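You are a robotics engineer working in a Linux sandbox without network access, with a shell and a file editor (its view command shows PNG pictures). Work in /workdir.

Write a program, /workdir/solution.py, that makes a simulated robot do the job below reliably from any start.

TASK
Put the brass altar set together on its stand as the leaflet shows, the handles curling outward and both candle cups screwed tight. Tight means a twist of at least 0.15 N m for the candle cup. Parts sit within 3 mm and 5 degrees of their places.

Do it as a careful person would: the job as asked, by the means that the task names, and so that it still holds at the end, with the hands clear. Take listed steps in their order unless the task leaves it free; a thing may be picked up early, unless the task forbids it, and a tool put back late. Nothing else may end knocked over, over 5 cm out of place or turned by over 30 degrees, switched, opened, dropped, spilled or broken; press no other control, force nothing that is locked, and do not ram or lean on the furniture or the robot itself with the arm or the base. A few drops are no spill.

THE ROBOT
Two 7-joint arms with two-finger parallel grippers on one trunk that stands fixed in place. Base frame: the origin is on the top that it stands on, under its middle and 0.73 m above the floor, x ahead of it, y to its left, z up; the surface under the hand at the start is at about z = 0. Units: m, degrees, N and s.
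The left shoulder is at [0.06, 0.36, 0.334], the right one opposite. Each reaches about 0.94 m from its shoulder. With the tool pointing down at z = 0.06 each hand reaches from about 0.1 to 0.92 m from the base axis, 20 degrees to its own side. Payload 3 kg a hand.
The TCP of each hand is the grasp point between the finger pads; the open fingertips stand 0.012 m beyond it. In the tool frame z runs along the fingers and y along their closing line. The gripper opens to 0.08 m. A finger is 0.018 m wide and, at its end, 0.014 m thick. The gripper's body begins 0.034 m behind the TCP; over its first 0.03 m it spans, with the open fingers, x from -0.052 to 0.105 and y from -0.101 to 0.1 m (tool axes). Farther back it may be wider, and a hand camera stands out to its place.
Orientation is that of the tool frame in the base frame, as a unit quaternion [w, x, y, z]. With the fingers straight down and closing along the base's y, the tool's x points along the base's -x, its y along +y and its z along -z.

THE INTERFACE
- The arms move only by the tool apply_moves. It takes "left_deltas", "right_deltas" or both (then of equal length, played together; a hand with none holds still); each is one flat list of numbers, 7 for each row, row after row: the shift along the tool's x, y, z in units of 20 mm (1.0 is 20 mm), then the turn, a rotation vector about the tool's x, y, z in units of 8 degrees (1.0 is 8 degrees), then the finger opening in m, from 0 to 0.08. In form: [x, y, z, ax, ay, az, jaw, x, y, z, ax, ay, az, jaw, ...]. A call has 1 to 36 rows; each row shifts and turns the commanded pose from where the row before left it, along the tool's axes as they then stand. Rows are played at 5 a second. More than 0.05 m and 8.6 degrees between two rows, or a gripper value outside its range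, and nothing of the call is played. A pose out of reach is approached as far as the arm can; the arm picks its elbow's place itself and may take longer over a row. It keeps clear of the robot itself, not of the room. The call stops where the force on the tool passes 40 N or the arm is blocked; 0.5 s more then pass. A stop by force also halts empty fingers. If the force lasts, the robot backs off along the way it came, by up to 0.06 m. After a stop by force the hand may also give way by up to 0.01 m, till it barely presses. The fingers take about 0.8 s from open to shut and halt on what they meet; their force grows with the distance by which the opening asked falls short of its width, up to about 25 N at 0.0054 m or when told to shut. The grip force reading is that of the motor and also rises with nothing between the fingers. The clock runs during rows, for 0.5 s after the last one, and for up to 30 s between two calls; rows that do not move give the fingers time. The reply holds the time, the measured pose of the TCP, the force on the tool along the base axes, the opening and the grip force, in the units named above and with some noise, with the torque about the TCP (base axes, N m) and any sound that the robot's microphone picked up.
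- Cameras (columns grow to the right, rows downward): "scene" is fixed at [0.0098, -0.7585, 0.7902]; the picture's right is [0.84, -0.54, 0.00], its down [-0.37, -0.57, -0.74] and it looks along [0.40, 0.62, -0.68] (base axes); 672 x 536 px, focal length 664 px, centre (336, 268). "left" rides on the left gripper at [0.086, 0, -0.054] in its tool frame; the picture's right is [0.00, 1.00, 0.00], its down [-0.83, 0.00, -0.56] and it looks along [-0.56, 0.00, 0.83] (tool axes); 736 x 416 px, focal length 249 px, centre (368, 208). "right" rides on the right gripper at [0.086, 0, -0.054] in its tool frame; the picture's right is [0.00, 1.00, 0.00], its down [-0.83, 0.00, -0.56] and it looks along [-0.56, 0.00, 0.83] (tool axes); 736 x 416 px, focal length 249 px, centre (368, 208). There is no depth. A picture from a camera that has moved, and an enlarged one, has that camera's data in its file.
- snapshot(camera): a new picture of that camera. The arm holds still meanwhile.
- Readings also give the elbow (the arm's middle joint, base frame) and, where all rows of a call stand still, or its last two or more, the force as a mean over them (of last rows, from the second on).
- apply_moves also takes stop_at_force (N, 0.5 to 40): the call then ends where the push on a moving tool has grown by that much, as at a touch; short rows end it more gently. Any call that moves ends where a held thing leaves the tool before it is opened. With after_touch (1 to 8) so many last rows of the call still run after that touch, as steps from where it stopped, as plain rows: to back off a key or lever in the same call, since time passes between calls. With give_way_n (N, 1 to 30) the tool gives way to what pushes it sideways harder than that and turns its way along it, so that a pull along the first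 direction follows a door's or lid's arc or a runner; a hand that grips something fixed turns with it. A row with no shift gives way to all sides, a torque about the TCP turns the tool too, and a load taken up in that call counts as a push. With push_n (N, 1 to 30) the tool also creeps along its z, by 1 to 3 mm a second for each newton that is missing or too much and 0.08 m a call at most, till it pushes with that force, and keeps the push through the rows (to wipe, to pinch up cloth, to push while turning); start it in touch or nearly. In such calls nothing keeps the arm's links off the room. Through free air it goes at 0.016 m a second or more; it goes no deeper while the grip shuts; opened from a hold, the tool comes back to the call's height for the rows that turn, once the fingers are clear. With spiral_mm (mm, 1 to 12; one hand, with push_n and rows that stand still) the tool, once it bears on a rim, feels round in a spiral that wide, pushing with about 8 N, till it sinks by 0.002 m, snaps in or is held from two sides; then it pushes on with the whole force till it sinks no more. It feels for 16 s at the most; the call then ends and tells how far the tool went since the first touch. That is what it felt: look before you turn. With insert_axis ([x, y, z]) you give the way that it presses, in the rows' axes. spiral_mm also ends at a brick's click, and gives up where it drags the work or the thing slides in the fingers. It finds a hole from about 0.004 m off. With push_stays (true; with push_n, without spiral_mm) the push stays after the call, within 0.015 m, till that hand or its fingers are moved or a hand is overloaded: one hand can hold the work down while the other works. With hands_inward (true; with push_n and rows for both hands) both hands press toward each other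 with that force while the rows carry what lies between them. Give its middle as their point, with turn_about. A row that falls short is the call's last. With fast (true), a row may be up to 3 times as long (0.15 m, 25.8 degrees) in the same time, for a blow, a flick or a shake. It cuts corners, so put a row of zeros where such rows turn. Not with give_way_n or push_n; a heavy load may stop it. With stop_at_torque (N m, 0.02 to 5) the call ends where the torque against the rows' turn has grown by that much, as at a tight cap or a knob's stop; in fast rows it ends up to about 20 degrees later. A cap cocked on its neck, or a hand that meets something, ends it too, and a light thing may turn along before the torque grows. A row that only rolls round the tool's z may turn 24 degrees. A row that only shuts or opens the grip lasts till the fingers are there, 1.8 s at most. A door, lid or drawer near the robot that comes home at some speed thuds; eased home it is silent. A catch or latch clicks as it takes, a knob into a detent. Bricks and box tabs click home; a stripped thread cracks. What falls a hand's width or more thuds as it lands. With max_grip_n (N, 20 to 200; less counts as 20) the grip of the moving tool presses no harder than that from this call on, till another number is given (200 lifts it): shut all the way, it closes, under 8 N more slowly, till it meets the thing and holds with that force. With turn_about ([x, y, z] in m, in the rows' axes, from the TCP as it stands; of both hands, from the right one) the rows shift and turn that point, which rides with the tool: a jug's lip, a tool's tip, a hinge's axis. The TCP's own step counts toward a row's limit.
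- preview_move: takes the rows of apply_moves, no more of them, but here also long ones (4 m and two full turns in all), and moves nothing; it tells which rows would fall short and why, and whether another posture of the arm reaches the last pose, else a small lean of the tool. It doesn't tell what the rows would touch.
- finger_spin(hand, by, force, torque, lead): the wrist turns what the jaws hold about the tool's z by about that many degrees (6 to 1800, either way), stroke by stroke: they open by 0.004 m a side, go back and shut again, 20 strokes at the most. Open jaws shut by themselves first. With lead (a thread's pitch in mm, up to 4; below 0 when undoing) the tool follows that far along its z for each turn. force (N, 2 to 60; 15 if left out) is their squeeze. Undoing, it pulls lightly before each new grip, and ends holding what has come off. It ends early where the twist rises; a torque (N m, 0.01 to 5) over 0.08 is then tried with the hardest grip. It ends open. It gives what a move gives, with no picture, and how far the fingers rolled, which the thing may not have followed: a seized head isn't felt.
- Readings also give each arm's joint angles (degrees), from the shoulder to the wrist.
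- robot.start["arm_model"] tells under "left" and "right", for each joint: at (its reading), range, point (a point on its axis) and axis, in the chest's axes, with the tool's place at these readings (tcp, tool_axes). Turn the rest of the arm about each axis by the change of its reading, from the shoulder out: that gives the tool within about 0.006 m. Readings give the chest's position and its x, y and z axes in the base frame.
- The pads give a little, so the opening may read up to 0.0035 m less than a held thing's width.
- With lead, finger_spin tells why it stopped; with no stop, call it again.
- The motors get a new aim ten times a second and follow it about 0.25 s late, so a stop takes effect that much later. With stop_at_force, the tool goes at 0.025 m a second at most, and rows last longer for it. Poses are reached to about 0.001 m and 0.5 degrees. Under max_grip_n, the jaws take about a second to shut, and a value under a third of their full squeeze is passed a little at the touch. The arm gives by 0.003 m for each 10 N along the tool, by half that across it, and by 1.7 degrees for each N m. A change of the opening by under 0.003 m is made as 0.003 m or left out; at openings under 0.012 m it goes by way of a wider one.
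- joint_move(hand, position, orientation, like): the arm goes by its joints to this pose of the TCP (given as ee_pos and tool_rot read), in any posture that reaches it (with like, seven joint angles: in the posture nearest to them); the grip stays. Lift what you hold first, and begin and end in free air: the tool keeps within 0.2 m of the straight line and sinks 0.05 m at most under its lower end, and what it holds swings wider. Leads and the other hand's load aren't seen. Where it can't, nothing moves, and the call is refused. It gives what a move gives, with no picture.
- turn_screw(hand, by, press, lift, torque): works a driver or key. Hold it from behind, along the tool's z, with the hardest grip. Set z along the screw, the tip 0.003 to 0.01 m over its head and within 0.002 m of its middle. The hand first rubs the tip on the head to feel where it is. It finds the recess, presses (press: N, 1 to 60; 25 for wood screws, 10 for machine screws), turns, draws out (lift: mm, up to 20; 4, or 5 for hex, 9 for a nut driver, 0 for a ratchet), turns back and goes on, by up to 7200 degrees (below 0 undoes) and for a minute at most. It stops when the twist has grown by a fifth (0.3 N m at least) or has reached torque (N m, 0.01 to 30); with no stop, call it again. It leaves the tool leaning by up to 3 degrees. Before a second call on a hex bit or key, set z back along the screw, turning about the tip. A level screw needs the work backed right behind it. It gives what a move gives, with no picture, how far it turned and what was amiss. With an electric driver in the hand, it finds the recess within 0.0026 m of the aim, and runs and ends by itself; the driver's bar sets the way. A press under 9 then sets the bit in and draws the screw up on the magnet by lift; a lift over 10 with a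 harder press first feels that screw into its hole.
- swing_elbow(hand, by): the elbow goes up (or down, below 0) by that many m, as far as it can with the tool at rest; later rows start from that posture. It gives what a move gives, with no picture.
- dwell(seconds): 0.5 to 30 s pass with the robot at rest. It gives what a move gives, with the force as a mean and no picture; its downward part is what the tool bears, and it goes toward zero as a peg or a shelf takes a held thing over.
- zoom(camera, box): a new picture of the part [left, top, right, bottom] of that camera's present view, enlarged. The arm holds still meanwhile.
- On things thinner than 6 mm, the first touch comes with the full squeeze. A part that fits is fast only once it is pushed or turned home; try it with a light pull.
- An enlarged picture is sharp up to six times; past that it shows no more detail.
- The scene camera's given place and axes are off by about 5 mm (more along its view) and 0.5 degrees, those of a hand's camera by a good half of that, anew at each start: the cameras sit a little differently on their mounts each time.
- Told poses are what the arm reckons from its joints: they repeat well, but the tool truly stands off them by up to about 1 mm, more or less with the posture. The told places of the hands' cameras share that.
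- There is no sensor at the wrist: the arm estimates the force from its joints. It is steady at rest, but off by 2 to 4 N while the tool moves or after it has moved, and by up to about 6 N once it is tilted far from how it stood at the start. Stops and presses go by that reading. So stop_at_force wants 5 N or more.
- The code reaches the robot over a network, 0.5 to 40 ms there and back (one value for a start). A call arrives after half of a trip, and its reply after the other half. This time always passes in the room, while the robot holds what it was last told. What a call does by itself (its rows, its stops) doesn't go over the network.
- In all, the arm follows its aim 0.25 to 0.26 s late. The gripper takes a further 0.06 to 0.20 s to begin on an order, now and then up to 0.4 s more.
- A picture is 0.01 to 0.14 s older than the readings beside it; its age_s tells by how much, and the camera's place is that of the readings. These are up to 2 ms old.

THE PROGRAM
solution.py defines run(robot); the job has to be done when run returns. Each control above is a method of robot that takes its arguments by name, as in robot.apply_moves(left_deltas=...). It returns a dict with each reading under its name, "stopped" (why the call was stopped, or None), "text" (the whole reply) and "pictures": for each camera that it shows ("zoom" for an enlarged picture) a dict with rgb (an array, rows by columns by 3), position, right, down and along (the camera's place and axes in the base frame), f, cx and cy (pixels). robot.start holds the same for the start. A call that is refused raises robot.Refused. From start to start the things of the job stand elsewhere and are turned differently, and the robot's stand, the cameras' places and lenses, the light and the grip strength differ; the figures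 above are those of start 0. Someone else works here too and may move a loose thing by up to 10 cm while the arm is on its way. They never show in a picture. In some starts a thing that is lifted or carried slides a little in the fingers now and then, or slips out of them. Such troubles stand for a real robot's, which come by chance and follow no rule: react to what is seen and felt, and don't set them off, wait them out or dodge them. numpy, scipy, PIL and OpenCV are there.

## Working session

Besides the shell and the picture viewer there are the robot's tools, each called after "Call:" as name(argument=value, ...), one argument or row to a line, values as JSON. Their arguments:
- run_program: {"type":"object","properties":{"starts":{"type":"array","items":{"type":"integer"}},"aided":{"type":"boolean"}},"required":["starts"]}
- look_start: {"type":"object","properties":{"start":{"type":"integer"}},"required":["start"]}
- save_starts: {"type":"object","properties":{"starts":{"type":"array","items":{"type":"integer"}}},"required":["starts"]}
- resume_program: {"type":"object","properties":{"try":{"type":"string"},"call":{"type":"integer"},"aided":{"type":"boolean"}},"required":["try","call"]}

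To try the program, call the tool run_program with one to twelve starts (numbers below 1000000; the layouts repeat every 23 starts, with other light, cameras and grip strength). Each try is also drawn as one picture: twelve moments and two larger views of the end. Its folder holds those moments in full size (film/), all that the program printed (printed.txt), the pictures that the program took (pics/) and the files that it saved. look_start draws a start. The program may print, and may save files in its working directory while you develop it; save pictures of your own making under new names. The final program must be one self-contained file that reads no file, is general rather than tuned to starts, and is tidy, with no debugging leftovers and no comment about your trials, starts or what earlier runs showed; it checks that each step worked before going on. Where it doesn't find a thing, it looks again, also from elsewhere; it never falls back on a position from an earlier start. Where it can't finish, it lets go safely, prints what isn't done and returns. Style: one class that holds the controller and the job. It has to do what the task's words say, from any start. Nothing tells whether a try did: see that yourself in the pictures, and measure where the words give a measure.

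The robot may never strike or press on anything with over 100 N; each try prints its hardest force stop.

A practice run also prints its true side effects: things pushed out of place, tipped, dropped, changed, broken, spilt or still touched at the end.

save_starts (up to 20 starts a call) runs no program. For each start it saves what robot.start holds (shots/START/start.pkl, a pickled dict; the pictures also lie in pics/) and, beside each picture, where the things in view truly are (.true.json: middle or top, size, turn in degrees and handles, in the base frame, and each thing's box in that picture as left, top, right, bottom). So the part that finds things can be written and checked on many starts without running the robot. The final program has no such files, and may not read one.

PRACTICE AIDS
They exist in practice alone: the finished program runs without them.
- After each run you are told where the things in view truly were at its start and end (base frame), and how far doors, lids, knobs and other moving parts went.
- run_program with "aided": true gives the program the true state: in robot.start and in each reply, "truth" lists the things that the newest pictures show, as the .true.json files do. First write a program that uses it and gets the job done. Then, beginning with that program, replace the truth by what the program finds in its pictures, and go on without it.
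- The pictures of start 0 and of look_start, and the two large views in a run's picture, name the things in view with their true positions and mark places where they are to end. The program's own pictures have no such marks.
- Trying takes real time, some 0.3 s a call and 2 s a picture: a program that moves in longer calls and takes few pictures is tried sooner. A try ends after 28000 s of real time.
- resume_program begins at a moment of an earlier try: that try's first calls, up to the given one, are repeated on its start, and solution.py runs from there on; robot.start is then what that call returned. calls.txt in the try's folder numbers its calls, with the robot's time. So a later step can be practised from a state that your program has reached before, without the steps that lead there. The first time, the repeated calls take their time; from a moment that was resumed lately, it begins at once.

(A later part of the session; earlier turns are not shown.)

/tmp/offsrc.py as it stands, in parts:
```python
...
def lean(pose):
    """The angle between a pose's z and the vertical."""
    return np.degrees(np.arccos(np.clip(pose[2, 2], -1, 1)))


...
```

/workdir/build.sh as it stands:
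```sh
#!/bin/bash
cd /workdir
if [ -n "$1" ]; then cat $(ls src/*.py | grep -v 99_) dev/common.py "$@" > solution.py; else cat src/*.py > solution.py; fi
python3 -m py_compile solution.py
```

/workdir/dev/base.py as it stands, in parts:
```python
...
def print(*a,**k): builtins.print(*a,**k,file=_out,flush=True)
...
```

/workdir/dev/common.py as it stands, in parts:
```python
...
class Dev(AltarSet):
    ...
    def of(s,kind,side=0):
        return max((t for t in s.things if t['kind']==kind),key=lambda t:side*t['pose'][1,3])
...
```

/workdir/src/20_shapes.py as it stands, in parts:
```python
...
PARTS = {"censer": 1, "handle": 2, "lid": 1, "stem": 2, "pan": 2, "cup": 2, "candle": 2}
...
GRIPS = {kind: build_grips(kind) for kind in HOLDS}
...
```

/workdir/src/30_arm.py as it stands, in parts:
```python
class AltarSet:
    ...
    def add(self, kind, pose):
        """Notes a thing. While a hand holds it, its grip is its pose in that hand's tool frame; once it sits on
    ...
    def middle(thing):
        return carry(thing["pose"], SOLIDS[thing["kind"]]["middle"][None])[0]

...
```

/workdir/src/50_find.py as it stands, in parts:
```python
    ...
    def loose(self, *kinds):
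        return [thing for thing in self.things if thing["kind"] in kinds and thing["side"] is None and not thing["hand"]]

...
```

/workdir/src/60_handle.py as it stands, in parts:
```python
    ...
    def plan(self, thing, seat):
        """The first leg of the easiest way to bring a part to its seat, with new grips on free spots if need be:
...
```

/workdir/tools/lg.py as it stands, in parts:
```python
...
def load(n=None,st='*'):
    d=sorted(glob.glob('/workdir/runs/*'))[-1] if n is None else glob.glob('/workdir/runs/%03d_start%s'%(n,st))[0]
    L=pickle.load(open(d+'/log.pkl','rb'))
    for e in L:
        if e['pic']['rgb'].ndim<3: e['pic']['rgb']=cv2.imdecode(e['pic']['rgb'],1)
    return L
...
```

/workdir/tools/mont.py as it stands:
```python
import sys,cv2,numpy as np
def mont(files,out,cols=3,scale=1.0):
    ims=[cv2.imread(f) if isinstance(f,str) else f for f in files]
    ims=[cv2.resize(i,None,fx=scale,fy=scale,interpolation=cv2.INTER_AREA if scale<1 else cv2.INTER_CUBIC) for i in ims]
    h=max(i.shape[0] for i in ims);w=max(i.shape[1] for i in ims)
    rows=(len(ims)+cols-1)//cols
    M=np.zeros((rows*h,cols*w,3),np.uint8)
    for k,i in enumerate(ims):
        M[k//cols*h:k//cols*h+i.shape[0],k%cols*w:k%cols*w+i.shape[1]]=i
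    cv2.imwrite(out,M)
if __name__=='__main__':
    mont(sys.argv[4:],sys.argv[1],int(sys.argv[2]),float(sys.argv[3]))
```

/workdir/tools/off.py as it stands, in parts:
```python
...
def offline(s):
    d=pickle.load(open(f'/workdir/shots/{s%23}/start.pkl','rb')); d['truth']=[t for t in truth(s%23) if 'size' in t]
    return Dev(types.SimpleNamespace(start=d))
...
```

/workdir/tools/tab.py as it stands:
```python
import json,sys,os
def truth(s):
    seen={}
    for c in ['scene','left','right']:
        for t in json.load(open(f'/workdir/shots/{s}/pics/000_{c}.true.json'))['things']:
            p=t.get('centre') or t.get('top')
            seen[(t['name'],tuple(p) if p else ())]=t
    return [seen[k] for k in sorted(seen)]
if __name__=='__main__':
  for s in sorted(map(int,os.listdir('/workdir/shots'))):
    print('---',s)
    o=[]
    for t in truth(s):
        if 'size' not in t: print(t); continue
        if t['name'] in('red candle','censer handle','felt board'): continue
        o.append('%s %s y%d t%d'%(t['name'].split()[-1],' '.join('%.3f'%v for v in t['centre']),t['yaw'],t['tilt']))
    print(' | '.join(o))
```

```bash
cd /workdir && cat src/60_handle.py
```

```text
    # ------------------------------------------------------------ choosing grips

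    def stances(self, thing, tools, widths, rise, hands=HANDS):
        """For tool poses at which a part is taken or let go: the opening, and for each hand a cost and a posture.

        The hand must be free to leave such a pose backward, and upward by the rise. The cost is infinite where it
        is not.
        """
        penalty = np.full(len(tools), np.inf)
        openings = np.zeros(len(tools))
        ways = [tools @ shift(0, 0, share * STANDOFF[2, 3]) for share in (0, 0.33, 0.67, 1)]
        ways += [shift(0, 0, share * rise) @ tools for share in (0.33, 0.67, 1)]
        for slack, extra in ((0.018, 0.0), (0.01, 0.7), (0.006, 2.0)):
            for width in np.unique(widths):
                balls = hand_balls(min(OPEN, width + slack))
                balls[FINGER_BALLS:, 3] += 0.003
                some = np.flatnonzero((widths == width) & (tools[:, 2, 2] < 0.1) & (penalty > extra))
                gap = np.full(len(some), 0.04)
                for way in ways:
                    if len(some):
                        gap = np.minimum(gap, self.gaps(carry(way[some], balls[:, :3]), balls[:, 3], [thing]))
                        some, gap = some[gap > 0.0008], gap[gap > 0.0008]
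                cost = extra + 1.5 * np.clip(1 - gap / 0.008, 0, 1) ** 2
                some, cost = some[cost < penalty[some]], cost[cost < penalty[some]]
                penalty[some], openings[some] = cost, min(OPEN, width + slack)
        found = dict(openings=openings)
        for hand in hands:
            costs, best = np.full(len(tools), np.inf), np.zeros((len(tools), 7))
            found[hand] = costs, best
            wrists = np.linalg.norm(tools[:, :3, 3] - 0.2 * tools[:, :3, 2] - self.arms[hand]["points"][1], axis=1)
            some = np.flatnonzero(np.isfinite(penalty) & (wrists < 0.85))
            index, joints = self.postures(hand, tools[some]) if len(some) else ([], [])
            if not len(index):
                continue
            index = some[index]
            cost = penalty[index]
            for way, weight in ((ways[0], 1.0), (ways[3], 0.25), (ways[-1], 0.25)):
                near, reached = self.solve(hand, way[index], joints, rounds=6)
                gap = self.link_gaps(hand, near, alone=True)
                cost = cost + weight * (self.strain(hand, near) + 2 * np.clip(1 - gap / 0.04, 0, 1))
                cost[~reached | (gap < 0.01)] = np.inf
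            order = np.argsort(-cost)
            costs[index[order]], best[index[order]] = cost[order], joints[order]
        return found

    def station(self, thing, pose, rise, wanted):
        """A place where a part is taken or put down, with the stances of the wanted ones of its grips there."""
        grips = GRIPS[thing["kind"]]
        tools = pose @ grips["tools"]
        tools[~wanted, :3, :3] = np.eye(3)
        return dict(self.stances(thing, tools, grips["widths"], rise), pose=pose)

    def best_grips(self, kind, start, end, any_heading):
        """The costs, hands and numbers of the grips that serve best to bring a part from one station to another."""
        grips = GRIPS[kind]
        styles = np.unique(grips["styles"], return_inverse=True)[1]
        ranked = []
        for hand in HANDS:
            after = end[hand][0]
            if any_heading:
                after = ndimage.minimum(after, styles, np.arange(styles.max() + 1))[styles]
            total = start[hand][0] + after + grips["costs"] + 0.2 * (hand != self.working)
            ranked += [(total[i], hand, i) for i in np.argsort(total)[:3]]
        return sorted(ranked)

    def free_spots(self, thing, count):
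        """Roomy points on the board, away from each other."""
        points = carry(self.board, self.grid((0.035, 0, 0), (0.11, 0.38), 0.02).reshape(-1, 3))
        room = np.full(len(points), 0.12)
        for other in self.others(thing):
            if other["kind"] not in ("board", "furniture", "leaflet", "mast", "stand"):
                local = carry(inverse(other["pose"]), points + 0.01 * Z)
                room = np.minimum(room, outside(other["kind"], local))
        reach = np.min([np.linalg.norm((points - self.arms[hand]["points"][0])[:, :2], axis=1) for hand in HANDS], 0)
        worth = room + 0.3 * np.minimum(reach, 0.4) - 0.03 * np.linalg.norm(points - self.middle(thing), axis=1)
        worth[room < np.linalg.norm(SOLIDS[thing["kind"]]["half"][:2]) + 0.015] = -np.inf
        spots = []
        while len(spots) < count and np.isfinite(worth.max()):
            spots.append(points[worth.argmax()])
            worth[np.linalg.norm(points - spots[-1], axis=1) < 0.07] = -np.inf
        return spots

    def rests(self, thing, lying, count):
        """Poses in which a part can be left on free spots: upright, or lying in several directions."""
        kind = thing["kind"]
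        tilt = LYING.get(kind) if lying else None if kind in HOLDERS else 0
        turns = [] if tilt is None else [turn(Z, angle) @ turn(Y, tilt) @ shift(-SOLIDS[kind]["middle"])
                                         for angle in (range(0, 360, 45) if lying else [0])]
        return [shift(spot - lowest(kind, turned) * Z) @ turned for spot in self.free_spots(thing, count)
                for turned in turns]

    def clearing(self, thing):
        """How far a part has to rise to be clear of what is around it."""
        rises = np.array([0.06, 0.09, 0.12])
        gaps = self.gaps(self.skin(thing) + rises[:, None, None] * Z, np.zeros(1), [thing])
        return rises[(gaps > 0.012).argmax()]

    def plan(self, thing, seat):
        """The first leg of the easiest way to bring a part to its seat, with new grips on free spots if need be:
        the station where it is, the pose where that leg ends and the grips to try; or None."""
        kind = thing["kind"]
        grips = GRIPS[kind]
        rise = SEATS[kind][2] + 0.025
        for spare in (False, True):
            wanted = spare | ~grips["spare"]
            stations = [self.station(thing, thing["pose"], self.clearing(thing), wanted)]
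            takes = np.isfinite(np.minimum(*(stations[0][hand][0] for hand in HANDS)))
            if not takes.any():
                continue
            wanted = ~grips["spare"] | np.isin(grips["styles"], grips["styles"][takes])
            end = self.station(thing, seat, rise, wanted)
            for lying, count, enough in ((False, 0, 4.5), (False, 3, 12), (True, 2, 20), (True, 5, np.inf)):
                stations += [self.station(thing, pose, 0.05, wanted) for pose in self.rests(thing, lying, count)]
                legs = np.array([[self.best_grips(kind, a, b, True)[0][0] + 2.5 for b in stations] for a in stations])
                costs = np.array([self.best_grips(kind, a, end, kind in ROUND)[0][0] for a in stations])
                direct = costs[0]
                for _ in range(2):
                    costs = np.minimum(costs, (legs + costs).min(1))
                self.note("plan", kind, spare, len(stations), "%.1f %.1f" % (direct, costs[0]))
                if costs[0] < enough:
                    after = end if direct <= costs[0] else stations[(legs[0] + costs).argmin()]
                    ranked = self.best_grips(kind, stations[0], after, kind in ROUND or after is not end)
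                    return stations[0], after["pose"], [way[1:] for way in ranked if np.isfinite(way[0])]
        return None

    # ------------------------------------------------------------ taking and putting down

    def skin(self, thing):
        pose = self.tool(thing["hand"]) @ thing["grip"] if thing["hand"] else thing["pose"]
        return carry(pose, SOLIDS[thing["kind"]]["skin"])

    def measure(self, thing, views, doubt):
        """The fit of a thing that stands about where it is thought to."""
        found = self.fit(thing["kind"], thing["pose"], self.prepare(views, thing), doubt)
        self.note("measure", thing["kind"], "%.2f" % found["match"], found["count"], (found["pose"] - thing["pose"])[:3, 3] * 1000, "%.1f" % apart(thing["pose"], found["pose"])[1])
        return found

    def measure_grip(self, thing, view):
        """Measures how a part sits in the fingers, also where it has slid or swung; tells whether that was seen."""
        views, pivot = self.prepare([view], thing), np.array([0, 0, 0.003])
        found = self.fit(thing["kind"], thing["grip"], views, (0.001, 0.001, 0.001, 1, 3, 1), pivot)
        if found["match"] < 0.7:
            steps = [shift(x, 0, z) for x in (-0.006, 0, 0.006) for z in (-0.006, 0, 0.006, 0.012)]
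            steps += [about(pivot, turn(Y, angle)) for angle in (-60, -45, -30, -15, 15, 30, 45, 60)]
            for step in steps:
                other = self.fit(thing["kind"], step @ thing["grip"], views, (0.003, 0.001, 0.003, 2, 8, 2), pivot)
                if other["count"] > 40 and other["match"] > max(found["match"] + 0.1, 0.65):
                    found = other
        self.note("in hand", thing["kind"], "%.2f" % found["match"], found["count"], (found["pose"] @ inverse(thing["grip"]))[:3, 3] * 1000, Rotation.from_matrix((found["pose"] @ inverse(thing["grip"]))[:3, :3]).as_rotvec(degrees=True), "w", self.width(thing["hand"]))
        if found["match"] > 0.55 and found["count"] > 25:
            thing["grip"] = found["pose"]
            return True
        return False

    def creep(self, hand, goal, offsets, force):
        """Nears a pose by way of offsets from it, making up for half of each miss; tells why it stopped."""
        start = self.tool(hand)
        for offset in offsets:
            station = shift(offset) @ goal
            stopped = self.slide(hand, station, stride=0.01, start=start, stop_at_force=force)
            if stopped:
                return stopped
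            miss = inverse(station) @ self.tool(hand)
            start = station @ nudge(np.r_[miss[:3, 3], Rotation.from_matrix(miss[:3, :3]).as_rotvec()] / 2)
        return None

    def approach(self, thing, station, ways):
        """Brings open fingers around a part; gives the hand and the number of its grip, or None."""
        for hand, number in ways:
            grip = GRIPS[thing["kind"]]["tools"][number]
            joints = self.solve(hand, (thing["pose"] @ grip @ STANDOFF)[None], [station[hand][1][number]])[0][0]
            if not self.work_with(hand):
                continue
            self.set_jaw(hand, max(station["openings"][number], self.jaw[hand]))
            if self.travel(hand, joints):
                break
        else:
            return None
        self.note("approach", thing["kind"], hand, GRIPS[thing["kind"]]["styles"][number], "open", station["openings"][number], "cost %.1f" % station[hand][0][number])
        self.set_jaw(hand, OPEN)
        found = self.measure(thing, [self.photo(hand, self.skin(thing))], (0.002, 0.002, 0.001, 0.7, 0.7, 2))
        if found["count"] > 25 and found["match"] < 0.45 or self.audit([self.photo(hand)]):
            return None
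        if found["count"] > 25:
            thing["pose"] = found["pose"] if lean(thing["pose"]) else self.upright(thing, found["pose"])
        self.set_jaw(hand, station["openings"][number])
        goal = thing["pose"] @ grip
        stopped = self.creep(hand, goal, STANDOFF[2, 3] * goal[:3, 2] * np.array([[0.45], [0.2], [0]]), 10)
        self.note("at grip", stopped, (inverse(goal) @ self.tool(hand))[:3, 3] * 1000)
        if apart(goal, self.tool(hand))[0] > 0.003:
            self.slide(hand, goal @ STANDOFF, stride=0.012)
            return None
        return hand, number

    def upright(self, thing, pose):
        """A pose with the place and the heading of the given one, and no lean."""
        middle = SOLIDS[thing["kind"]]["middle"]
        return shift(carry(pose, middle[None])[0]) @ turn(Z, heading(pose[:3, 0])) @ shift(-middle)

    def take(self, thing, station, ways):
        """Grips a part and lifts it; tells whether it is held."""
        rise = self.clearing(thing)
        chosen = self.approach(thing, station, ways)
        if chosen is None:
            return False
        hand, number = chosen
        width = GRIPS[thing["kind"]]["widths"][number]
        if not width - 0.007 < self.set_jaw(hand, 0) < width + 0.003 or self.width(hand) < 0.002:
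            self.show(hand, "wrong width")
            self.set_jaw(hand, station["openings"][number])
            self.slide(hand, self.tool(hand) @ STANDOFF, stride=0.012)
            return False
        thing.update(hand=hand, grip=inverse(self.tool(hand)) @ thing["pose"], holder=None)
        self.load[hand] = thing
        self.slide(hand, shift(0, 0, rise) @ self.tool(hand), stride=0.01)
        self.show(hand, "lifted")
        if self.holds(hand):
            self.measure_grip(thing, self.photo(hand, self.skin(thing)))
        return self.holds(hand)

    def holds(self, hand):
        """Tells whether the hand still has its part; one that has slipped out is forgotten."""
        if self.load[hand] is not None and self.width(hand) < 0.002:
            self.note("LOST", self.load[hand]["kind"])
            self.forget(self.load[hand])
            self.load[hand] = None
        return self.load[hand] is not None

    def carry_to(self, thing, goal, rise, any_heading):
        """Brings a held part over its place; gives the place as it is headed there and the opening to let go with."""
        hand = thing["hand"]
        aligned = heading(inverse(thing["grip"])[:3, 1]) - 90
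        goals = np.array([goal @ turn(Z, angle - aligned) for angle in FINE] if any_heading else [goal])
        tools = goals @ inverse(thing["grip"])
        found = self.stances(thing, tools, np.full(len(tools), self.width(hand) + 0.002), rise, [hand])
        costs, joints = found[hand]
        costs = costs + np.abs(joints - self.joints(hand)).sum(1) / 600
        self.note("carry", "%.1f" % costs.min())
        for i in np.argsort(costs)[:4]:
            above = self.solve(hand, (shift(0, 0, rise) @ tools[i])[None], [joints[i]])[0][0]
            if np.isfinite(costs[i]) and self.holds(hand) and self.travel(hand, above) and self.holds(hand):
                return goals[i], found["openings"][i]
        return None, None

    def let_go(self, thing, opening):
        hand = thing["hand"]
        thing.update(pose=self.tool(hand) @ thing["grip"], hand=None, grip=None)
        self.load[hand] = None
        self.set_jaw(hand, opening)
        self.slide(hand, self.tool(hand) @ STANDOFF, stride=0.012)

    def set_down(self, thing, poses):
        """Leaves a held part in the first of some poses that the hand can reach; tells whether it did."""
        hand = thing["hand"]
        for pose in poses:
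            goal, opening = self.carry_to(thing, pose, 0.05, thing["kind"] in ROUND or not lean(pose))
            if goal is not None:
                self.measure_grip(thing, self.photo(hand, self.skin(thing)))
                tool = goal @ inverse(thing["grip"])
                self.creep(hand, tool, np.outer((0.008, -0.004), Z), 7)
                self.show(hand, "set down %s" % ((self.tool(hand) - tool)[:3, 3] * 1000))
            if not self.holds(hand):
                return False
            if goal is not None:
                self.let_go(thing, opening)
                return True
        return False

    def put_aside(self, thing, first=()):
        """Leaves a held part on the board: as planned, else upright or lying, else where it came from."""
        hand = thing["hand"]
        poses = [*first, *self.rests(thing, False, 5), *self.rests(thing, True, 3), thing["pose"]]
        if not self.set_down(thing, poses) and self.holds(hand):
            self.slide(hand, shift(0, 0, -self.skin(thing)[:, 2].min()) @ self.tool(hand), stride=0.01, stop_at_force=7)
            self.let_go(thing, min(OPEN, self.width(hand) + 0.015))
```

```bash
cd /workdir && cat src/70_job.py src/99_run.py dev/common.py dev/full.py dev/survey.py tools/off.py tools/lg.py
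```

```text
    # ------------------------------------------------------------ the job

    def seated(self, kind, side):
        """The part of a kind that sits in the middle or on that side, or None; the stand itself is there too."""
        return next((thing for thing in self.things if thing["kind"] == kind and
                     (thing["side"] in (0, side) or kind == "stand")), None)

    def seat(self, kind, side):
        """The pose in which a part belongs."""
        base, height = SEATS[kind][:2]
        place = turn(Z, 90 - 90 * side) @ shift(0, EAR_Y, 0) if kind == "handle" else shift(0, side * ROD_Y, 0)
        return self.seated(base, side)["pose"] @ place @ shift(0, 0, height)

    def take_aim(self, thing, side):
        """Measures a held part and its seat in one picture; tells whether the stand is where it should be."""
        seat = self.seat(thing["kind"], side)
        marks = [self.seated(kind, side) for kind in SEATS[thing["kind"]][3]]
        points = self.skin(marks[0])
        points = points[np.linalg.norm((points - seat[:3, 3])[:, :2], axis=1) < (0.1 if side else 0.2)]
        view = self.photo(thing["hand"], np.r_[self.skin(thing), points])
        self.measure_grip(thing, view)
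        unseen = True
        for mark in marks:
            found = self.measure(mark, [view], (0.002, 0.002, 0.001, 0.1, 0.1, 0.5))
            if found["count"] > 40 and found["match"] > 0.55:
                pose = self.upright(mark, found["pose"])
                self.move_stand(pose @ inverse(mark["pose"]) if mark is self.stand else shift((pose - mark["pose"])[:3, 3]))
                mark["pose"] = pose
                return True
            unseen &= found["count"] <= 40
        return unseen

    def push_home(self, thing, goal):
        """Lowers a held part into its seat, feeling round for the way in if it lands on a rim; tells whether it sits."""
        hand, depth = thing["hand"], SEATS[thing["kind"]][2]
        tool = goal @ inverse(thing["grip"])

        def height():
            return self.tool(hand)[2, 3] - tool[2, 3]

        def press(start):
            below = shift(0, 0, tool[2, 3] - 0.005 - start[2, 3]) @ start
            self.slide(hand, below, stride=0.005, start=start, stop_at_force=10)
            self.show(hand, "pressed %s" % ((self.tool(hand) - tool)[:3, 3] * 1000))

        if not self.creep(hand, tool, np.outer(depth + np.array([0.015, 0.008, 0.003]), Z), 10):
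            press(shift(0, 0, depth + 0.003) @ tool)
        if self.holds(hand) and 0.0025 < height() < depth + 0.004:
            self.play(hand, [np.zeros(6)] * 3, push_n=9, spiral_mm=4, insert_axis=(-self.tool(hand)[2, :3]).tolist())
            self.show(hand, "spiral %s %s" % ((self.tool(hand) - tool)[:3, 3] * 1000, self.state["text"].split("]]")[-1]))
            if self.holds(hand) and 0.0025 < height() < depth - 0.003:
                press(self.tool(hand))
        return self.holds(hand) and height() < 0.0025

    def put_on(self, thing, side):
        """Sets a held part on its seat and lets go; tells whether it did."""
        hand, kind = thing["hand"], thing["kind"]
        rise = SEATS[kind][2] + 0.025
        for _ in range(3):
            seat = self.seat(kind, side)
            goal, opening = self.carry_to(thing, seat, rise, kind in ROUND)
            if goal is None:
                return False
            if not self.take_aim(thing, side):
                self.relocate_stand()
                continue
            goal = self.seat(kind, side) @ inverse(seat) @ goal
            if self.push_home(thing, goal):
                self.let_go(thing, opening)
                return True
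            self.slide(hand, shift(0, 0, (goal @ inverse(thing["grip"]) - self.tool(hand))[2, 3] + rise) @ self.tool(hand),
                       stride=0.01)
            if not self.holds(hand):
                return False
        return False

    def check_seat(self, thing, side):
        """Looks whether a part sits in its place, and notes it as seated if so."""
        kind, hand = thing["kind"], self.working
        seat = self.seat(kind, side)
        views = [self.photo(hand, self.skin(thing))]
        for doubt in ((0.001, 0.001, 0.001, 1, 1, 2), (0.003, 0.003, 0.004, 6, 6, 6)):
            found = self.measure(thing, views, doubt)
            pose = found["pose"]
            if found["count"] > 60 and found["match"] > 0.6:
                off = np.linalg.norm((pose - seat)[:3, 3])
                self.note("seat", kind, (pose - seat)[:3, 3] * 1000, "lean %.1f" % lean(pose))
                if off < 0.0028 and lean(pose) < 4 and (kind in ROUND or apart(pose, seat)[1] < 5):
                    thing.update(pose=self.upright(thing, pose), side=side)
                    return True
            if len(views) == 1:
                views = self.close_views(self.middle(thing), 0.07, (35, 45, 45), [hand]) or views
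        return False

    def fit_part(self, kind, side):
        """Brings a part of this kind to its seat; tells whether it sits there."""
        for _ in range(12):
            if self.missing():
                self.search()
            seat = self.seat(kind, side)
            candidates = sorted(self.loose(kind), key=lambda thing: np.linalg.norm(self.middle(thing) - seat[:3, 3]))
            if not candidates:
                return False
            thing = self.inspect(candidates[0])
            if thing is None or thing["kind"] != kind or self.audit([self.photo(self.working)]):
                continue
            way = self.plan(thing, seat)
            if way is None:
                return False
            station, pose, grips = way
            if not self.take(thing, station, grips):
                continue
            hand = thing["hand"]
            if pose is seat and self.put_on(thing, side):
                if self.check_seat(thing, side):
                    return True
            elif self.holds(hand):
                self.put_aside(thing, [] if pose is seat else [pose])
        return False

    def tighten(self, side):
        """Screws down the cup that stands on a rod; tells whether it is home and tight."""
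        cup = self.seated("cup", side)
        grips = GRIPS["cup"]
        for _ in range(3):
            station = self.station(cup, cup["pose"], 0.05, grips["styles"] == 0)
            chosen = self.approach(cup, station, [way[1:] for way in self.best_grips("cup", station, station, False)
                                                  if np.isfinite(way[0])])
            if chosen is None:
                continue
            hand = chosen[0]
            for _ in range(3):
                stopped = self.call("finger_spin", hand=hand, by=1800, force=15, torque=TWIST, lead=PITCH)["stopped"]
                self.show(hand, "spun " + self.state["text"].split("]]")[-1].replace("\n", " "))
                if stopped:
                    break
            self.set_jaw(hand, station["openings"][chosen[1]])
            self.slide(hand, self.tool(hand) @ STANDOFF, stride=0.012)
            cup["pose"] = self.stand["pose"] @ shift(0, side * ROD_Y, CUP_HOME)
            self.measure(cup, self.close_views(self.middle(cup), 0.04, (20, 25), [hand]), (0.002, 0.002, 0.003, 2, 2, 2))
            if stopped and "torque asked for" in stopped:
                return True
        return False

    def assemble(self, steps):
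        """Works through the steps in their order, taking each off the list once it is done."""
        if not self.survey():
            return
        while steps:
            kind, side = steps[0]
            self.note("=======", kind, side)
            if not self.fit_part(kind, side) or kind == "cup" and not self.tighten(side):
                return
            steps.pop(0)

    def run(self):
        steps = [(kind, side) for kind, count in PARTS.items() for side in ((0,) if count == 1 else (1, -1))]
        try:
            self.assemble(steps)
        except self.robot.Refused as refusal:
            print("A move was refused:", refusal)
        for hand in HANDS:
            if self.holds(hand):
                self.put_aside(self.load[hand])
        for hand in HANDS:
            self.work_with(hand)
        names = [{1: "left ", 0: "", -1: "right "}[side] + kind for kind, side in steps]
        print("Not done: " + ", ".join(names) if names else "The altar set is assembled.")


def run(robot):
    AltarSet(robot).run()

import pickle, time, builtins
_out=open('out.txt','w')
def P(*a,**k): builtins.print(*a,**k,file=_out,flush=True)
np.set_printoptions(precision=3,suppress=True,linewidth=200)
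def dirn(az,el):
    a,e=np.radians([az,el]); return np.array([np.cos(a)*np.cos(e),np.sin(a)*np.cos(e),-np.sin(e)])
class Dev(AltarSet):
    def __init__(s,robot):
        s.snaps=[]; s.log=[]; s.tag=''; s.truth=robot.start.get('truth'); s.t0=time.time()
        pics=robot.start.setdefault('pictures',{})
        for h in HANDS:
            if h not in pics: pics[h]=robot.snapshot(camera=h)['pictures'][h]
        super().__init__(robot)
    def note(s,*a): s.tag=' '.join(map(str,a[:2]))[:20]; P('[%.0f %.0f]'%(s.state['time'],time.time()-s.t0),*a)
    def call(s,control,**k):
        s.snaps.append((s.state['time'],pickle.dumps({a:v for a,v in vars(s).items() if a not in('robot','state','log','snaps','t0','truth','arms','survey')})))
        r=super().call(control,**k)
        if r.get('pictures'):
            for c,p in r['pictures'].items():
                s.log.append(dict(pic=dict(p,rgb=cv2.imencode('.jpg',p['rgb'],[1,95,cv2.IMWRITE_JPEG_SAMPLING_FACTOR,cv2.IMWRITE_JPEG_SAMPLING_FACTOR_444])[1]),cam=k.get('camera'),tag='%.0f %s'%(s.state['time'],s.tag),truth=r.get('truth'),read={a:v for a,v in s.state.items() if a not in('pictures','truth','text')}))
        return r
    def show(s,h,tag=''):
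        r=s.state; T=s.tool(h)
        s.note(tag,h,T[:3,3],'F',r[h+'_force'],'w',r[h+'_grip_width'],'q',s.joints(h).round(0).astype(int),(r['stopped'] or '')[:90])
    def true(s,name,side=0):
        c=[t for t in s.truth if name in t['name']]
        c.sort(key=lambda t:-side*t['centre'][1]); return c[0]
    def zoomat(s,h,Pt,size,tag=''):
        s.tag=tag
        d=carry(inverse(s.tool(h)@MOUNT),np.array([Pt]))[0]
        u=368+248.8*d[0]/d[2]; v=208+248.8*d[1]/d[2]; hh=min(248.8*size/d[2]/2,208); w=hh*736/416
        u=np.clip(u,w,736-w); v=np.clip(v,hh,416-hh)
        return s.call('zoom',camera=h,box=[int(u-w),int(v-hh),int(u+w),int(v+hh)])['pictures']['zoom']
    def snap(s,h,tag=''):
        s.tag=tag; return s.call('snapshot',camera=h)['pictures'][h]
    def aimed(s,Pt,az,el,dist,roll=0):
        d=dirn(az,el); r=dirn(az+90,0); C=shift(np.array(Pt)-d*dist); C[:3,:3]=np.c_[r,np.cross(d,r),d]
        return C@turn(Z,roll)@inverse(MOUNT)
    def restore(s,n):
        import glob
        S=pickle.load(open(glob.glob('/workdir/runs/%03d_*'%n)[0]+'/snaps.pkl','rb'))
        t,d=[x for x in S if x[0]<=s.state['time']+.02][-1]
        vars(s).update(pickle.loads(d)); s.note('restored',t)
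    def shot_truth(s,n):
        import json
        s.truth=[t for c in('scene','left','right') for t in json.load(open(f'/workdir/shots/{n%23}/pics/000_{c}.true.json'))['things'] if 'size' in t]
    def true_room(s):
        seen=set()
        for t in s.truth:
            k=kindof(t); key=(t['name'],tuple(t.get('centre',())))
            if key in seen: continue
            seen.add(key)
            if 'leaflet' in t['name']: s.leaflet=s.add('leaflet',shift(t['centre'][0],t['centre'][1],0)@turn(Z,t['yaw']+90))
            if not k: continue
            th=s.add(k,tpose(t))
            if k=='stand':
                s.stand=th; s.board=th['pose'].copy()
                for o in('board','furniture'): s.add(o,s.board)
        s.add('mast',np.eye(4))
    def of(s,kind,side=0):
        return max((t for t in s.things if t['kind']==kind),key=lambda t:side*t['pose'][1,3])
def kindof(t): return {k:k for k in('stand','censer','lid','stem','pan','cup','candle','handle')}.get(t['name'].split()[-1])
def tpose(t):
    k=kindof(t); c=np.array(t['centre'])
    H=dict(censer=.103,lid=.055,stem=.066,pan=.018,cup=.036,candle=.075,handle=.07,stand=.146)[k]
    if k=='stand': return shift(c[0],c[1],.012)
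    if k=='censer': R=turn(Z,t['yaw']+90) if t['tilt']<10 else turn(Y,t['tilt'])
    elif k=='handle': return shift(c)@turn(Z,t['yaw']-90)@shift(0,-.007,-.035)
    else: R=turn(Z,t['yaw'])@turn(Y,t['tilt'])
    return shift(c)@R@shift(0,0,-H/2)
def run(robot):
    b=Dev(robot)
    try: job(b)
    finally:
        pickle.dump(b.log,open('log.pkl','wb'))
        b.call('dwell',seconds=.5); pickle.dump(b.snaps,open('snaps.pkl','wb'))
def job(b): b.run()
def job(b):
    b.note('survey',b.survey(),b.missing())
    for t in b.loose('censer','lid','stem','pan','cup'): b.inspect(t)
    b.note('leaflet',b.leaflet['pose'][:3,3],'missing',b.missing())
    pickle.dump(b.things,open('things.pkl','wb'))
import sys,pickle,types,os,glob,time
sys.path.insert(0,'/workdir/tools')
from tab import truth
os.chdir('/tmp')
src=''.join(open(f).read() for f in sorted(glob.glob('/workdir/src/*.py')) if '99_' not in f)+open('/workdir/dev/common.py').read()
open('/tmp/offsrc.py','w').write(src)
exec(compile(src,'/tmp/offsrc.py','exec'))
def P(*a,**k): print(*a,**k)
def offline(s):
    d=pickle.load(open(f'/workdir/shots/{s%23}/start.pkl','rb')); d['truth']=[t for t in truth(s%23) if 'size' in t]
    return Dev(types.SimpleNamespace(start=d))
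from lg import load
from mont import mont
def mkview(b,e):
    b.state=e['read']; b.tag=e['tag']; return b.view_of(e['cam'],e['pic'])
def overlay(b,view,th,size=0.06,px=240):
    uv,d=b.project(view,b.middle(th)); k=px/(2*size*view['f']/d)
    M=np.array([[k,0,px/2-k*uv[0]],[0,k,px/2-k*uv[1]]])
    im=np.ascontiguousarray(view['rgb'][...,::-1]).clip(0,255).astype(np.uint8)
    if 'blind' in view: im[view['blind']>0]//=2
    im=cv2.warpAffine(im,M,(px,px),flags=cv2.INTER_CUBIC)
    v=b.prepare([view],th)[0]; p,n=b.outline(v,th['kind'],th['pose'])
    if len(p)<3: return im
    uv,d=b.project(v,carry(th['pose'],p)); o,c=b.edges(v,th['kind'],uv,n,3)
    for a,nn,oo,cc in zip(uv,n,o,c):
        f=lambda q:((M[:,:2]@q+M[:,2])*8).round().astype(int).tolist()
        cv2.circle(im,f(a),8,(255,255,0) if cc>.3 else (0,0,255),-1,cv2.LINE_AA,3)
        if cc>.3: cv2.line(im,f(a),f(a+nn*oo),(255,0,255),1,cv2.LINE_AA,3)
    return im
import pickle,glob,cv2,numpy as np,sys
sys.path.insert(0,'/workdir/tools')
from mont import mont
def load(n=None,st='*'):
    d=sorted(glob.glob('/workdir/runs/*'))[-1] if n is None else glob.glob('/workdir/runs/%03d_start%s'%(n,st))[0]
    L=pickle.load(open(d+'/log.pkl','rb'))
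    for e in L:
        if e['pic']['rgb'].ndim<3: e['pic']['rgb']=cv2.imdecode(e['pic']['rgb'],1)
    return L
def img(e):
    im=np.ascontiguousarray(e['pic']['rgb'][...,::-1]); 
    cv2.putText(im,e['tag'],(5,18),0,0.6,(0,255,255),1); return im
if __name__=='__main__':
    # lg.py run start t0 t1 [cols scale]
    a=sys.argv; L=load(int(a[1]),a[2])
    mont([img(e) for e in L if float(a[3])<=e['read']['time']<=float(a[4])],'/workdir/pics/m1.png',int(a[5]) if len(a)>5 else 4,float(a[6]) if len(a)>6 else .5)
```

```bash
cd /workdir && ls runs | tail -8 && cat > /tmp/t20.py <<'E'
exec(open('/workdir/tools/off.py').read())
b=offline(21)
b.things=pickle.load(open(glob.glob('/workdir/runs/022_*')[0]+'/things.pkl','rb'))
b.stand=b.of('stand'); b.board=b.of('board')['pose']; b.leaflet=b.of('leaflet')
print([(t['kind'],round(lean(t['pose']))) for t in b.things])
for kind,count in PARTS.items():
    for side in ((0,) if count==1 else (1,-1)):
        c=b.loose(kind)
        if not c:
            th=b.add(kind,b.seat(kind,side)); th['side']=side; continue
        seat=b.seat(kind,side)
        th=min(c,key=lambda t:np.linalg.norm(b.middle(t)-seat[:3,3]))
        t=time.time(); w=b.plan(th,seat)
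        print(kind,side,'%.1fs'%(time.time()-t), None if w is None else (w[1] is seat,[(h,GRIPS[kind]['styles'][i]) for h,i in w[2]]))
        th.update(pose=seat,side=side)
E
python3 /tmp/t20.py
```

```text
018_start2
019_start2
020_start2
021_start0
021_start1
021_start21
021_start3
022_start21
[('mast', 0), ('board', 0), ('furniture', 0), ('leaflet', 0), ('stand', 0), ('plinth', 0), ('candle', 0), ('ring', 0), ('candle', 0), ('ring', 0), ('handle', 0), ('block', 0), ('handle', 0), ('block', 0), ('pan', 0), ('lid', 0), ('pan', 35), ('stem', 0), ('stem', 0), ('cup', 180), ('cup', 90)]
[0 0] plan handle False 1 0.4 0.4
handle 1 0.2s (True, [('right', np.int64(0)), ('right', np.int64(15)), ('right', np.int64(-15)), ('left', np.int64(15)), ('left', np.int64(-15))])
[0 0] plan handle False 1 0.4 0.4
handle -1 0.2s (True, [('right', np.int64(0)), ('left', np.int64(15)), ('right', np.int64(-15)), ('left', np.int64(0)), ('right', np.int64(15)), ('left', np.int64(15))])
[0 2] plan lid False 1 0.6 0.6
lid 0 1.7s (True, [('left', np.int64(15)), ('left', np.int64(15)), ('left', np.int64(-15)), ('right', np.int64(30)), ('right', np.int64(-30)), ('right', np.int64(30))])
[0 3] plan stem False 1 2.0 2.0
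stem 1 1.1s (True, [('left', np.int64(1045)), ('left', np.int64(1045)), ('left', np.int64(1045))])
[0 5] plan stem False 1 0.6 0.6
stem -1 1.4s (True, [('right', np.int64(0)), ('right', np.int64(0)), ('right', np.int64(0)), ('left', np.int64(0)), ('left', np.int64(0)), ('left', np.int64(0))])
[0 6] plan pan False 1 2.3 2.3
pan 1 1.8s (True, [('left', np.int64(45)), ('left', np.int64(45)), ('left', np.int64(45))])
[0 8] plan pan False 1 0.7 0.7
pan -1 1.8s (True, [('right', np.int64(0)), ('right', np.int64(10)), ('right', np.int64(-10)), ('left', np.int64(-30)), ('left', np.int64(30)), ('left', np.int64(-30))])
[0 11] plan cup True 1 inf inf
[0 13] plan cup True 4 inf inf
[0 19] plan cup True 20 inf inf
[0 35] plan cup True 60 inf inf
cup 1 26.6s None
[0 37] plan cup False 1 1.6 1.6
cup -1 2.2s (True, [('right', np.int64(-40)), ('right', np.int64(-50)), ('left', np.int64(-50)), ('left', np.int64(-60)), ('right', np.int64(-60)), ('left', np.int64(-75))])
[0 39] plan candle False 1 0.5 0.5
candle 1 1.9s (True, [('right', np.int64(-15)), ('right', np.int64(15)), ('right', np.int64(-15)), ('left', np.int64(30)), ('left', np.int64(30)), ('left', np.int64(30))])
[0 41] plan candle False 1 0.3 0.3
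candle -1 2.2s (True, [('right', np.int64(0)), ('right', np.int64(0)), ('right', np.int64(0)), ('left', np.int64(15)), ('left', np.int64(-15)), ('left', np.int64(-15))])
```

```bash
cd /workdir && ./build.sh dev/full.py
```

```text
(no output)
```

Call:
run_program(
  starts=[2,4,9],
  aided=true,
)

```text
start 2: the program ran to its end; ended at 1183 s after 789 calls; force stops 0; side effects: none; picture: runs/023_start2/film.png
truly, at the start (base frame, m): brass censer middle [0.47, 0.395, 0.064], turned -90.0 degrees; censer handle middle [0.45, 0.077, 0.049], turned 90.0 degrees; censer handle middle [0.45, -0.087, 0.049], turned -90.0 degrees; censer lid middle [0.324, -0.409, 0.04], turned 94.0 degrees; candlestick stem middle [0.297, 0.39, 0.045], turned 129.0 degrees; drip pan middle [0.25, 0.284, 0.021], turned 105.0 degrees; red candle middle [0.45, 0.155, 0.05], turned -90.0 degrees; candlestick stem middle [0.483, -0.232, 0.045], turned -15.0 degrees; drip pan middle [0.407, -0.402, 0.021], turned 98.0 degrees; red candle middle [0.45, -0.165, 0.05], turned -90.0 degrees; candle cup middle [0.387, 0.412, 0.026], turned -170.0 degrees; candle cup middle [0.39, -0.254, 0.026], turned 43.0 degrees; altar set leaflet middle [0.64, -0.005, 0.133], turned -90.0 degrees; felt board middle [0.375, -0.005, 0.014], turned -90.0 degrees; rosewood stand middle [0.335, -0.005, 0.085], turned -90.0 degrees
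truly, at the end (base frame, m): brass censer middle [0.335, -0.005, 0.081], turned -90.0 degrees; censer handle middle [0.335, 0.048, 0.13], turned 90.0 degrees; censer handle middle [0.335, -0.058, 0.13], turned -90.0 degrees; censer lid middle [0.335, -0.005, 0.152], turned 31.0 degrees; candlestick stem middle [0.335, 0.117, 0.097], turned 164.0 degrees; drip pan middle [0.336, 0.117, 0.139], turned 150.0 degrees; red candle middle [0.336, 0.117, 0.201], turned -90.0 degrees; candlestick stem middle [0.334, -0.127, 0.097], turned -46.0 degrees; drip pan middle [0.335, -0.127, 0.139], turned 144.0 degrees; red candle middle [0.335, -0.127, 0.201], turned -75.0 degrees; candle cup middle [0.335, 0.117, 0.164], turned -53.0 degrees; candle cup middle [0.335, -0.127, 0.164], turned -27.0 degrees
truly, parts that move: herb spinner crank turns from 0 (shut) to 360 (open) degrees: -0 at the start, -0 to -0 on the way, -0 at the end
The altar set is assembled.

start 4: the program ran to its end; ended at 685 s after 494 calls; force stops 0; side effects: none; picture: runs/023_start4/film.png
truly, at the start (base frame, m): brass censer middle [0.475, 0.351, 0.064], turned 122.0 degrees; censer handle middle [0.45, 0.077, 0.049], turned 90.0 degrees; censer handle middle [0.45, -0.087, 0.049], turned -90.0 degrees; censer lid middle [0.327, -0.373, 0.04], turned -134.0 degrees; candlestick stem middle [0.234, -0.011, 0.045], turned -174.0 degrees; drip pan middle [0.325, 0.382, 0.021], turned -176.0 degrees; red candle middle [0.45, 0.155, 0.05], turned -90.0 degrees; candlestick stem middle [0.506, -0.353, 0.045], turned -87.0 degrees; drip pan middle [0.432, -0.387, 0.021], turned -96.0 degrees; red candle middle [0.45, -0.165, 0.05], turned -90.0 degrees; candle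 cup middle [0.379, 0.255, 0.026], turned -109.0 degrees; candle cup middle [0.396, -0.229, 0.026], turned 61.0 degrees; altar set leaflet middle [0.64, -0.005, 0.133], turned -90.0 degrees; rosewood stand middle [0.335, -0.005, 0.085], turned -90.0 degrees; felt board middle [0.375, -0.005, 0.014], turned -90.0 degrees
truly, at the end (base frame, m): brass censer middle [0.335, -0.006, 0.081], turned -90.0 degrees; censer handle middle [0.335, 0.047, 0.13], turned 90.0 degrees; censer handle middle [0.427, 0.045, 0.025], turned -6.0 degrees; censer lid middle [0.327, -0.373, 0.04], turned -134.0 degrees; candlestick stem middle [0.234, -0.011, 0.045], turned -174.0 degrees; drip pan middle [0.325, 0.382, 0.021], turned -176.0 degrees; red candle middle [0.45, 0.155, 0.05], turned -90.0 degrees; candlestick stem middle [0.506, -0.353, 0.045], turned -87.0 degrees; drip pan middle [0.432, -0.387, 0.021], turned -96.0 degrees; red candle middle [0.45, -0.165, 0.05], turned -90.0 degrees; candle cup middle [0.375, 0.256, 0.026], turned 161.0 degrees; candle cup middle [0.393, -0.228, 0.026], turned 151.0 degrees
truly, parts that move: herb spinner crank turns from 0 (shut) to 360 (open) degrees: -0 at the start, -0 to -0 on the way, -0 at the end
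Not done: right handle, lid, left stem, right stem, left pan, right pan, left cup, right cup, left candle, right candle

start 9: the program ran to its end; ended at 671 s after 499 calls; force stops 0; side effects: none; picture: runs/023_start9/film.png
truly, at the start (base frame, m): brass censer middle [0.473, 0.27, 0.064], turned -90.0 degrees; censer handle middle [0.45, 0.077, 0.049], turned 90.0 degrees; censer handle middle [0.45, -0.087, 0.049], turned -90.0 degrees; censer lid middle [0.353, -0.391, 0.04], turned -97.0 degrees; candlestick stem middle [0.33, 0.215, 0.045], turned -90.0 degrees; drip pan middle [0.279, 0.289, 0.021], turned -35.0 degrees; red candle middle [0.45, 0.155, 0.05], turned -90.0 degrees; candlestick stem middle [0.357, -0.298, 0.045], turned -30.0 degrees; drip pan middle [0.476, -0.231, 0.021], turned 171.0 degrees; red candle middle [0.45, -0.165, 0.05], turned -90.0 degrees; candle cup middle [0.419, 0.386, 0.026], turned 58.0 degrees; candle cup middle [0.44, -0.384, 0.026], turned -124.0 degrees; altar set leaflet middle [0.64, -0.005, 0.133], turned -90.0 degrees; rosewood stand middle [0.335, -0.005, 0.085], turned -90.0 degrees; felt board middle [0.375, -0.005, 0.014], turned -90.0 degrees
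truly, at the end (base frame, m): brass censer middle [0.335, -0.006, 0.081], turned -90.0 degrees; censer handle middle [0.335, 0.047, 0.13], turned 91.0 degrees; censer handle middle [0.335, -0.058, 0.13], turned -90.0 degrees; censer lid middle [0.335, -0.006, 0.152], turned -36.0 degrees; candlestick stem middle [0.335, 0.115, 0.097], turned -66.0 degrees; drip pan middle [0.279, 0.289, 0.021], turned -35.0 degrees; red candle middle [0.45, 0.155, 0.05], turned -90.0 degrees; candlestick stem middle [0.336, -0.129, 0.097], turned -53.0 degrees; drip pan middle [0.476, -0.231, 0.021], turned 171.0 degrees; red candle middle [0.45, -0.165, 0.05], turned -90.0 degrees; candle cup middle [0.416, 0.388, 0.026], turned 147.0 degrees; candle cup middle [0.437, -0.382, 0.026], turned 146.0 degrees; herb spinner crank middle [0.503, 0.735, 0.248], turned to -0.0 degrees (shut 0.0, open 360.0); lime middle [0.23, 0.68, 0.111], turned -80.0 degrees; kumquat middle [0.31, 0.68, 0.105], turned -93.0 degrees; sponge middle [0.25, 0.77, 0.106]
truly, parts that move: herb spinner crank turns from 0 (shut) to 360 (open) degrees: -0 at the start, -0 to -0 on the way, -0 at the end
Not done: right stem, left pan, right pan, left cup, right cup, left candle, right candle
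```

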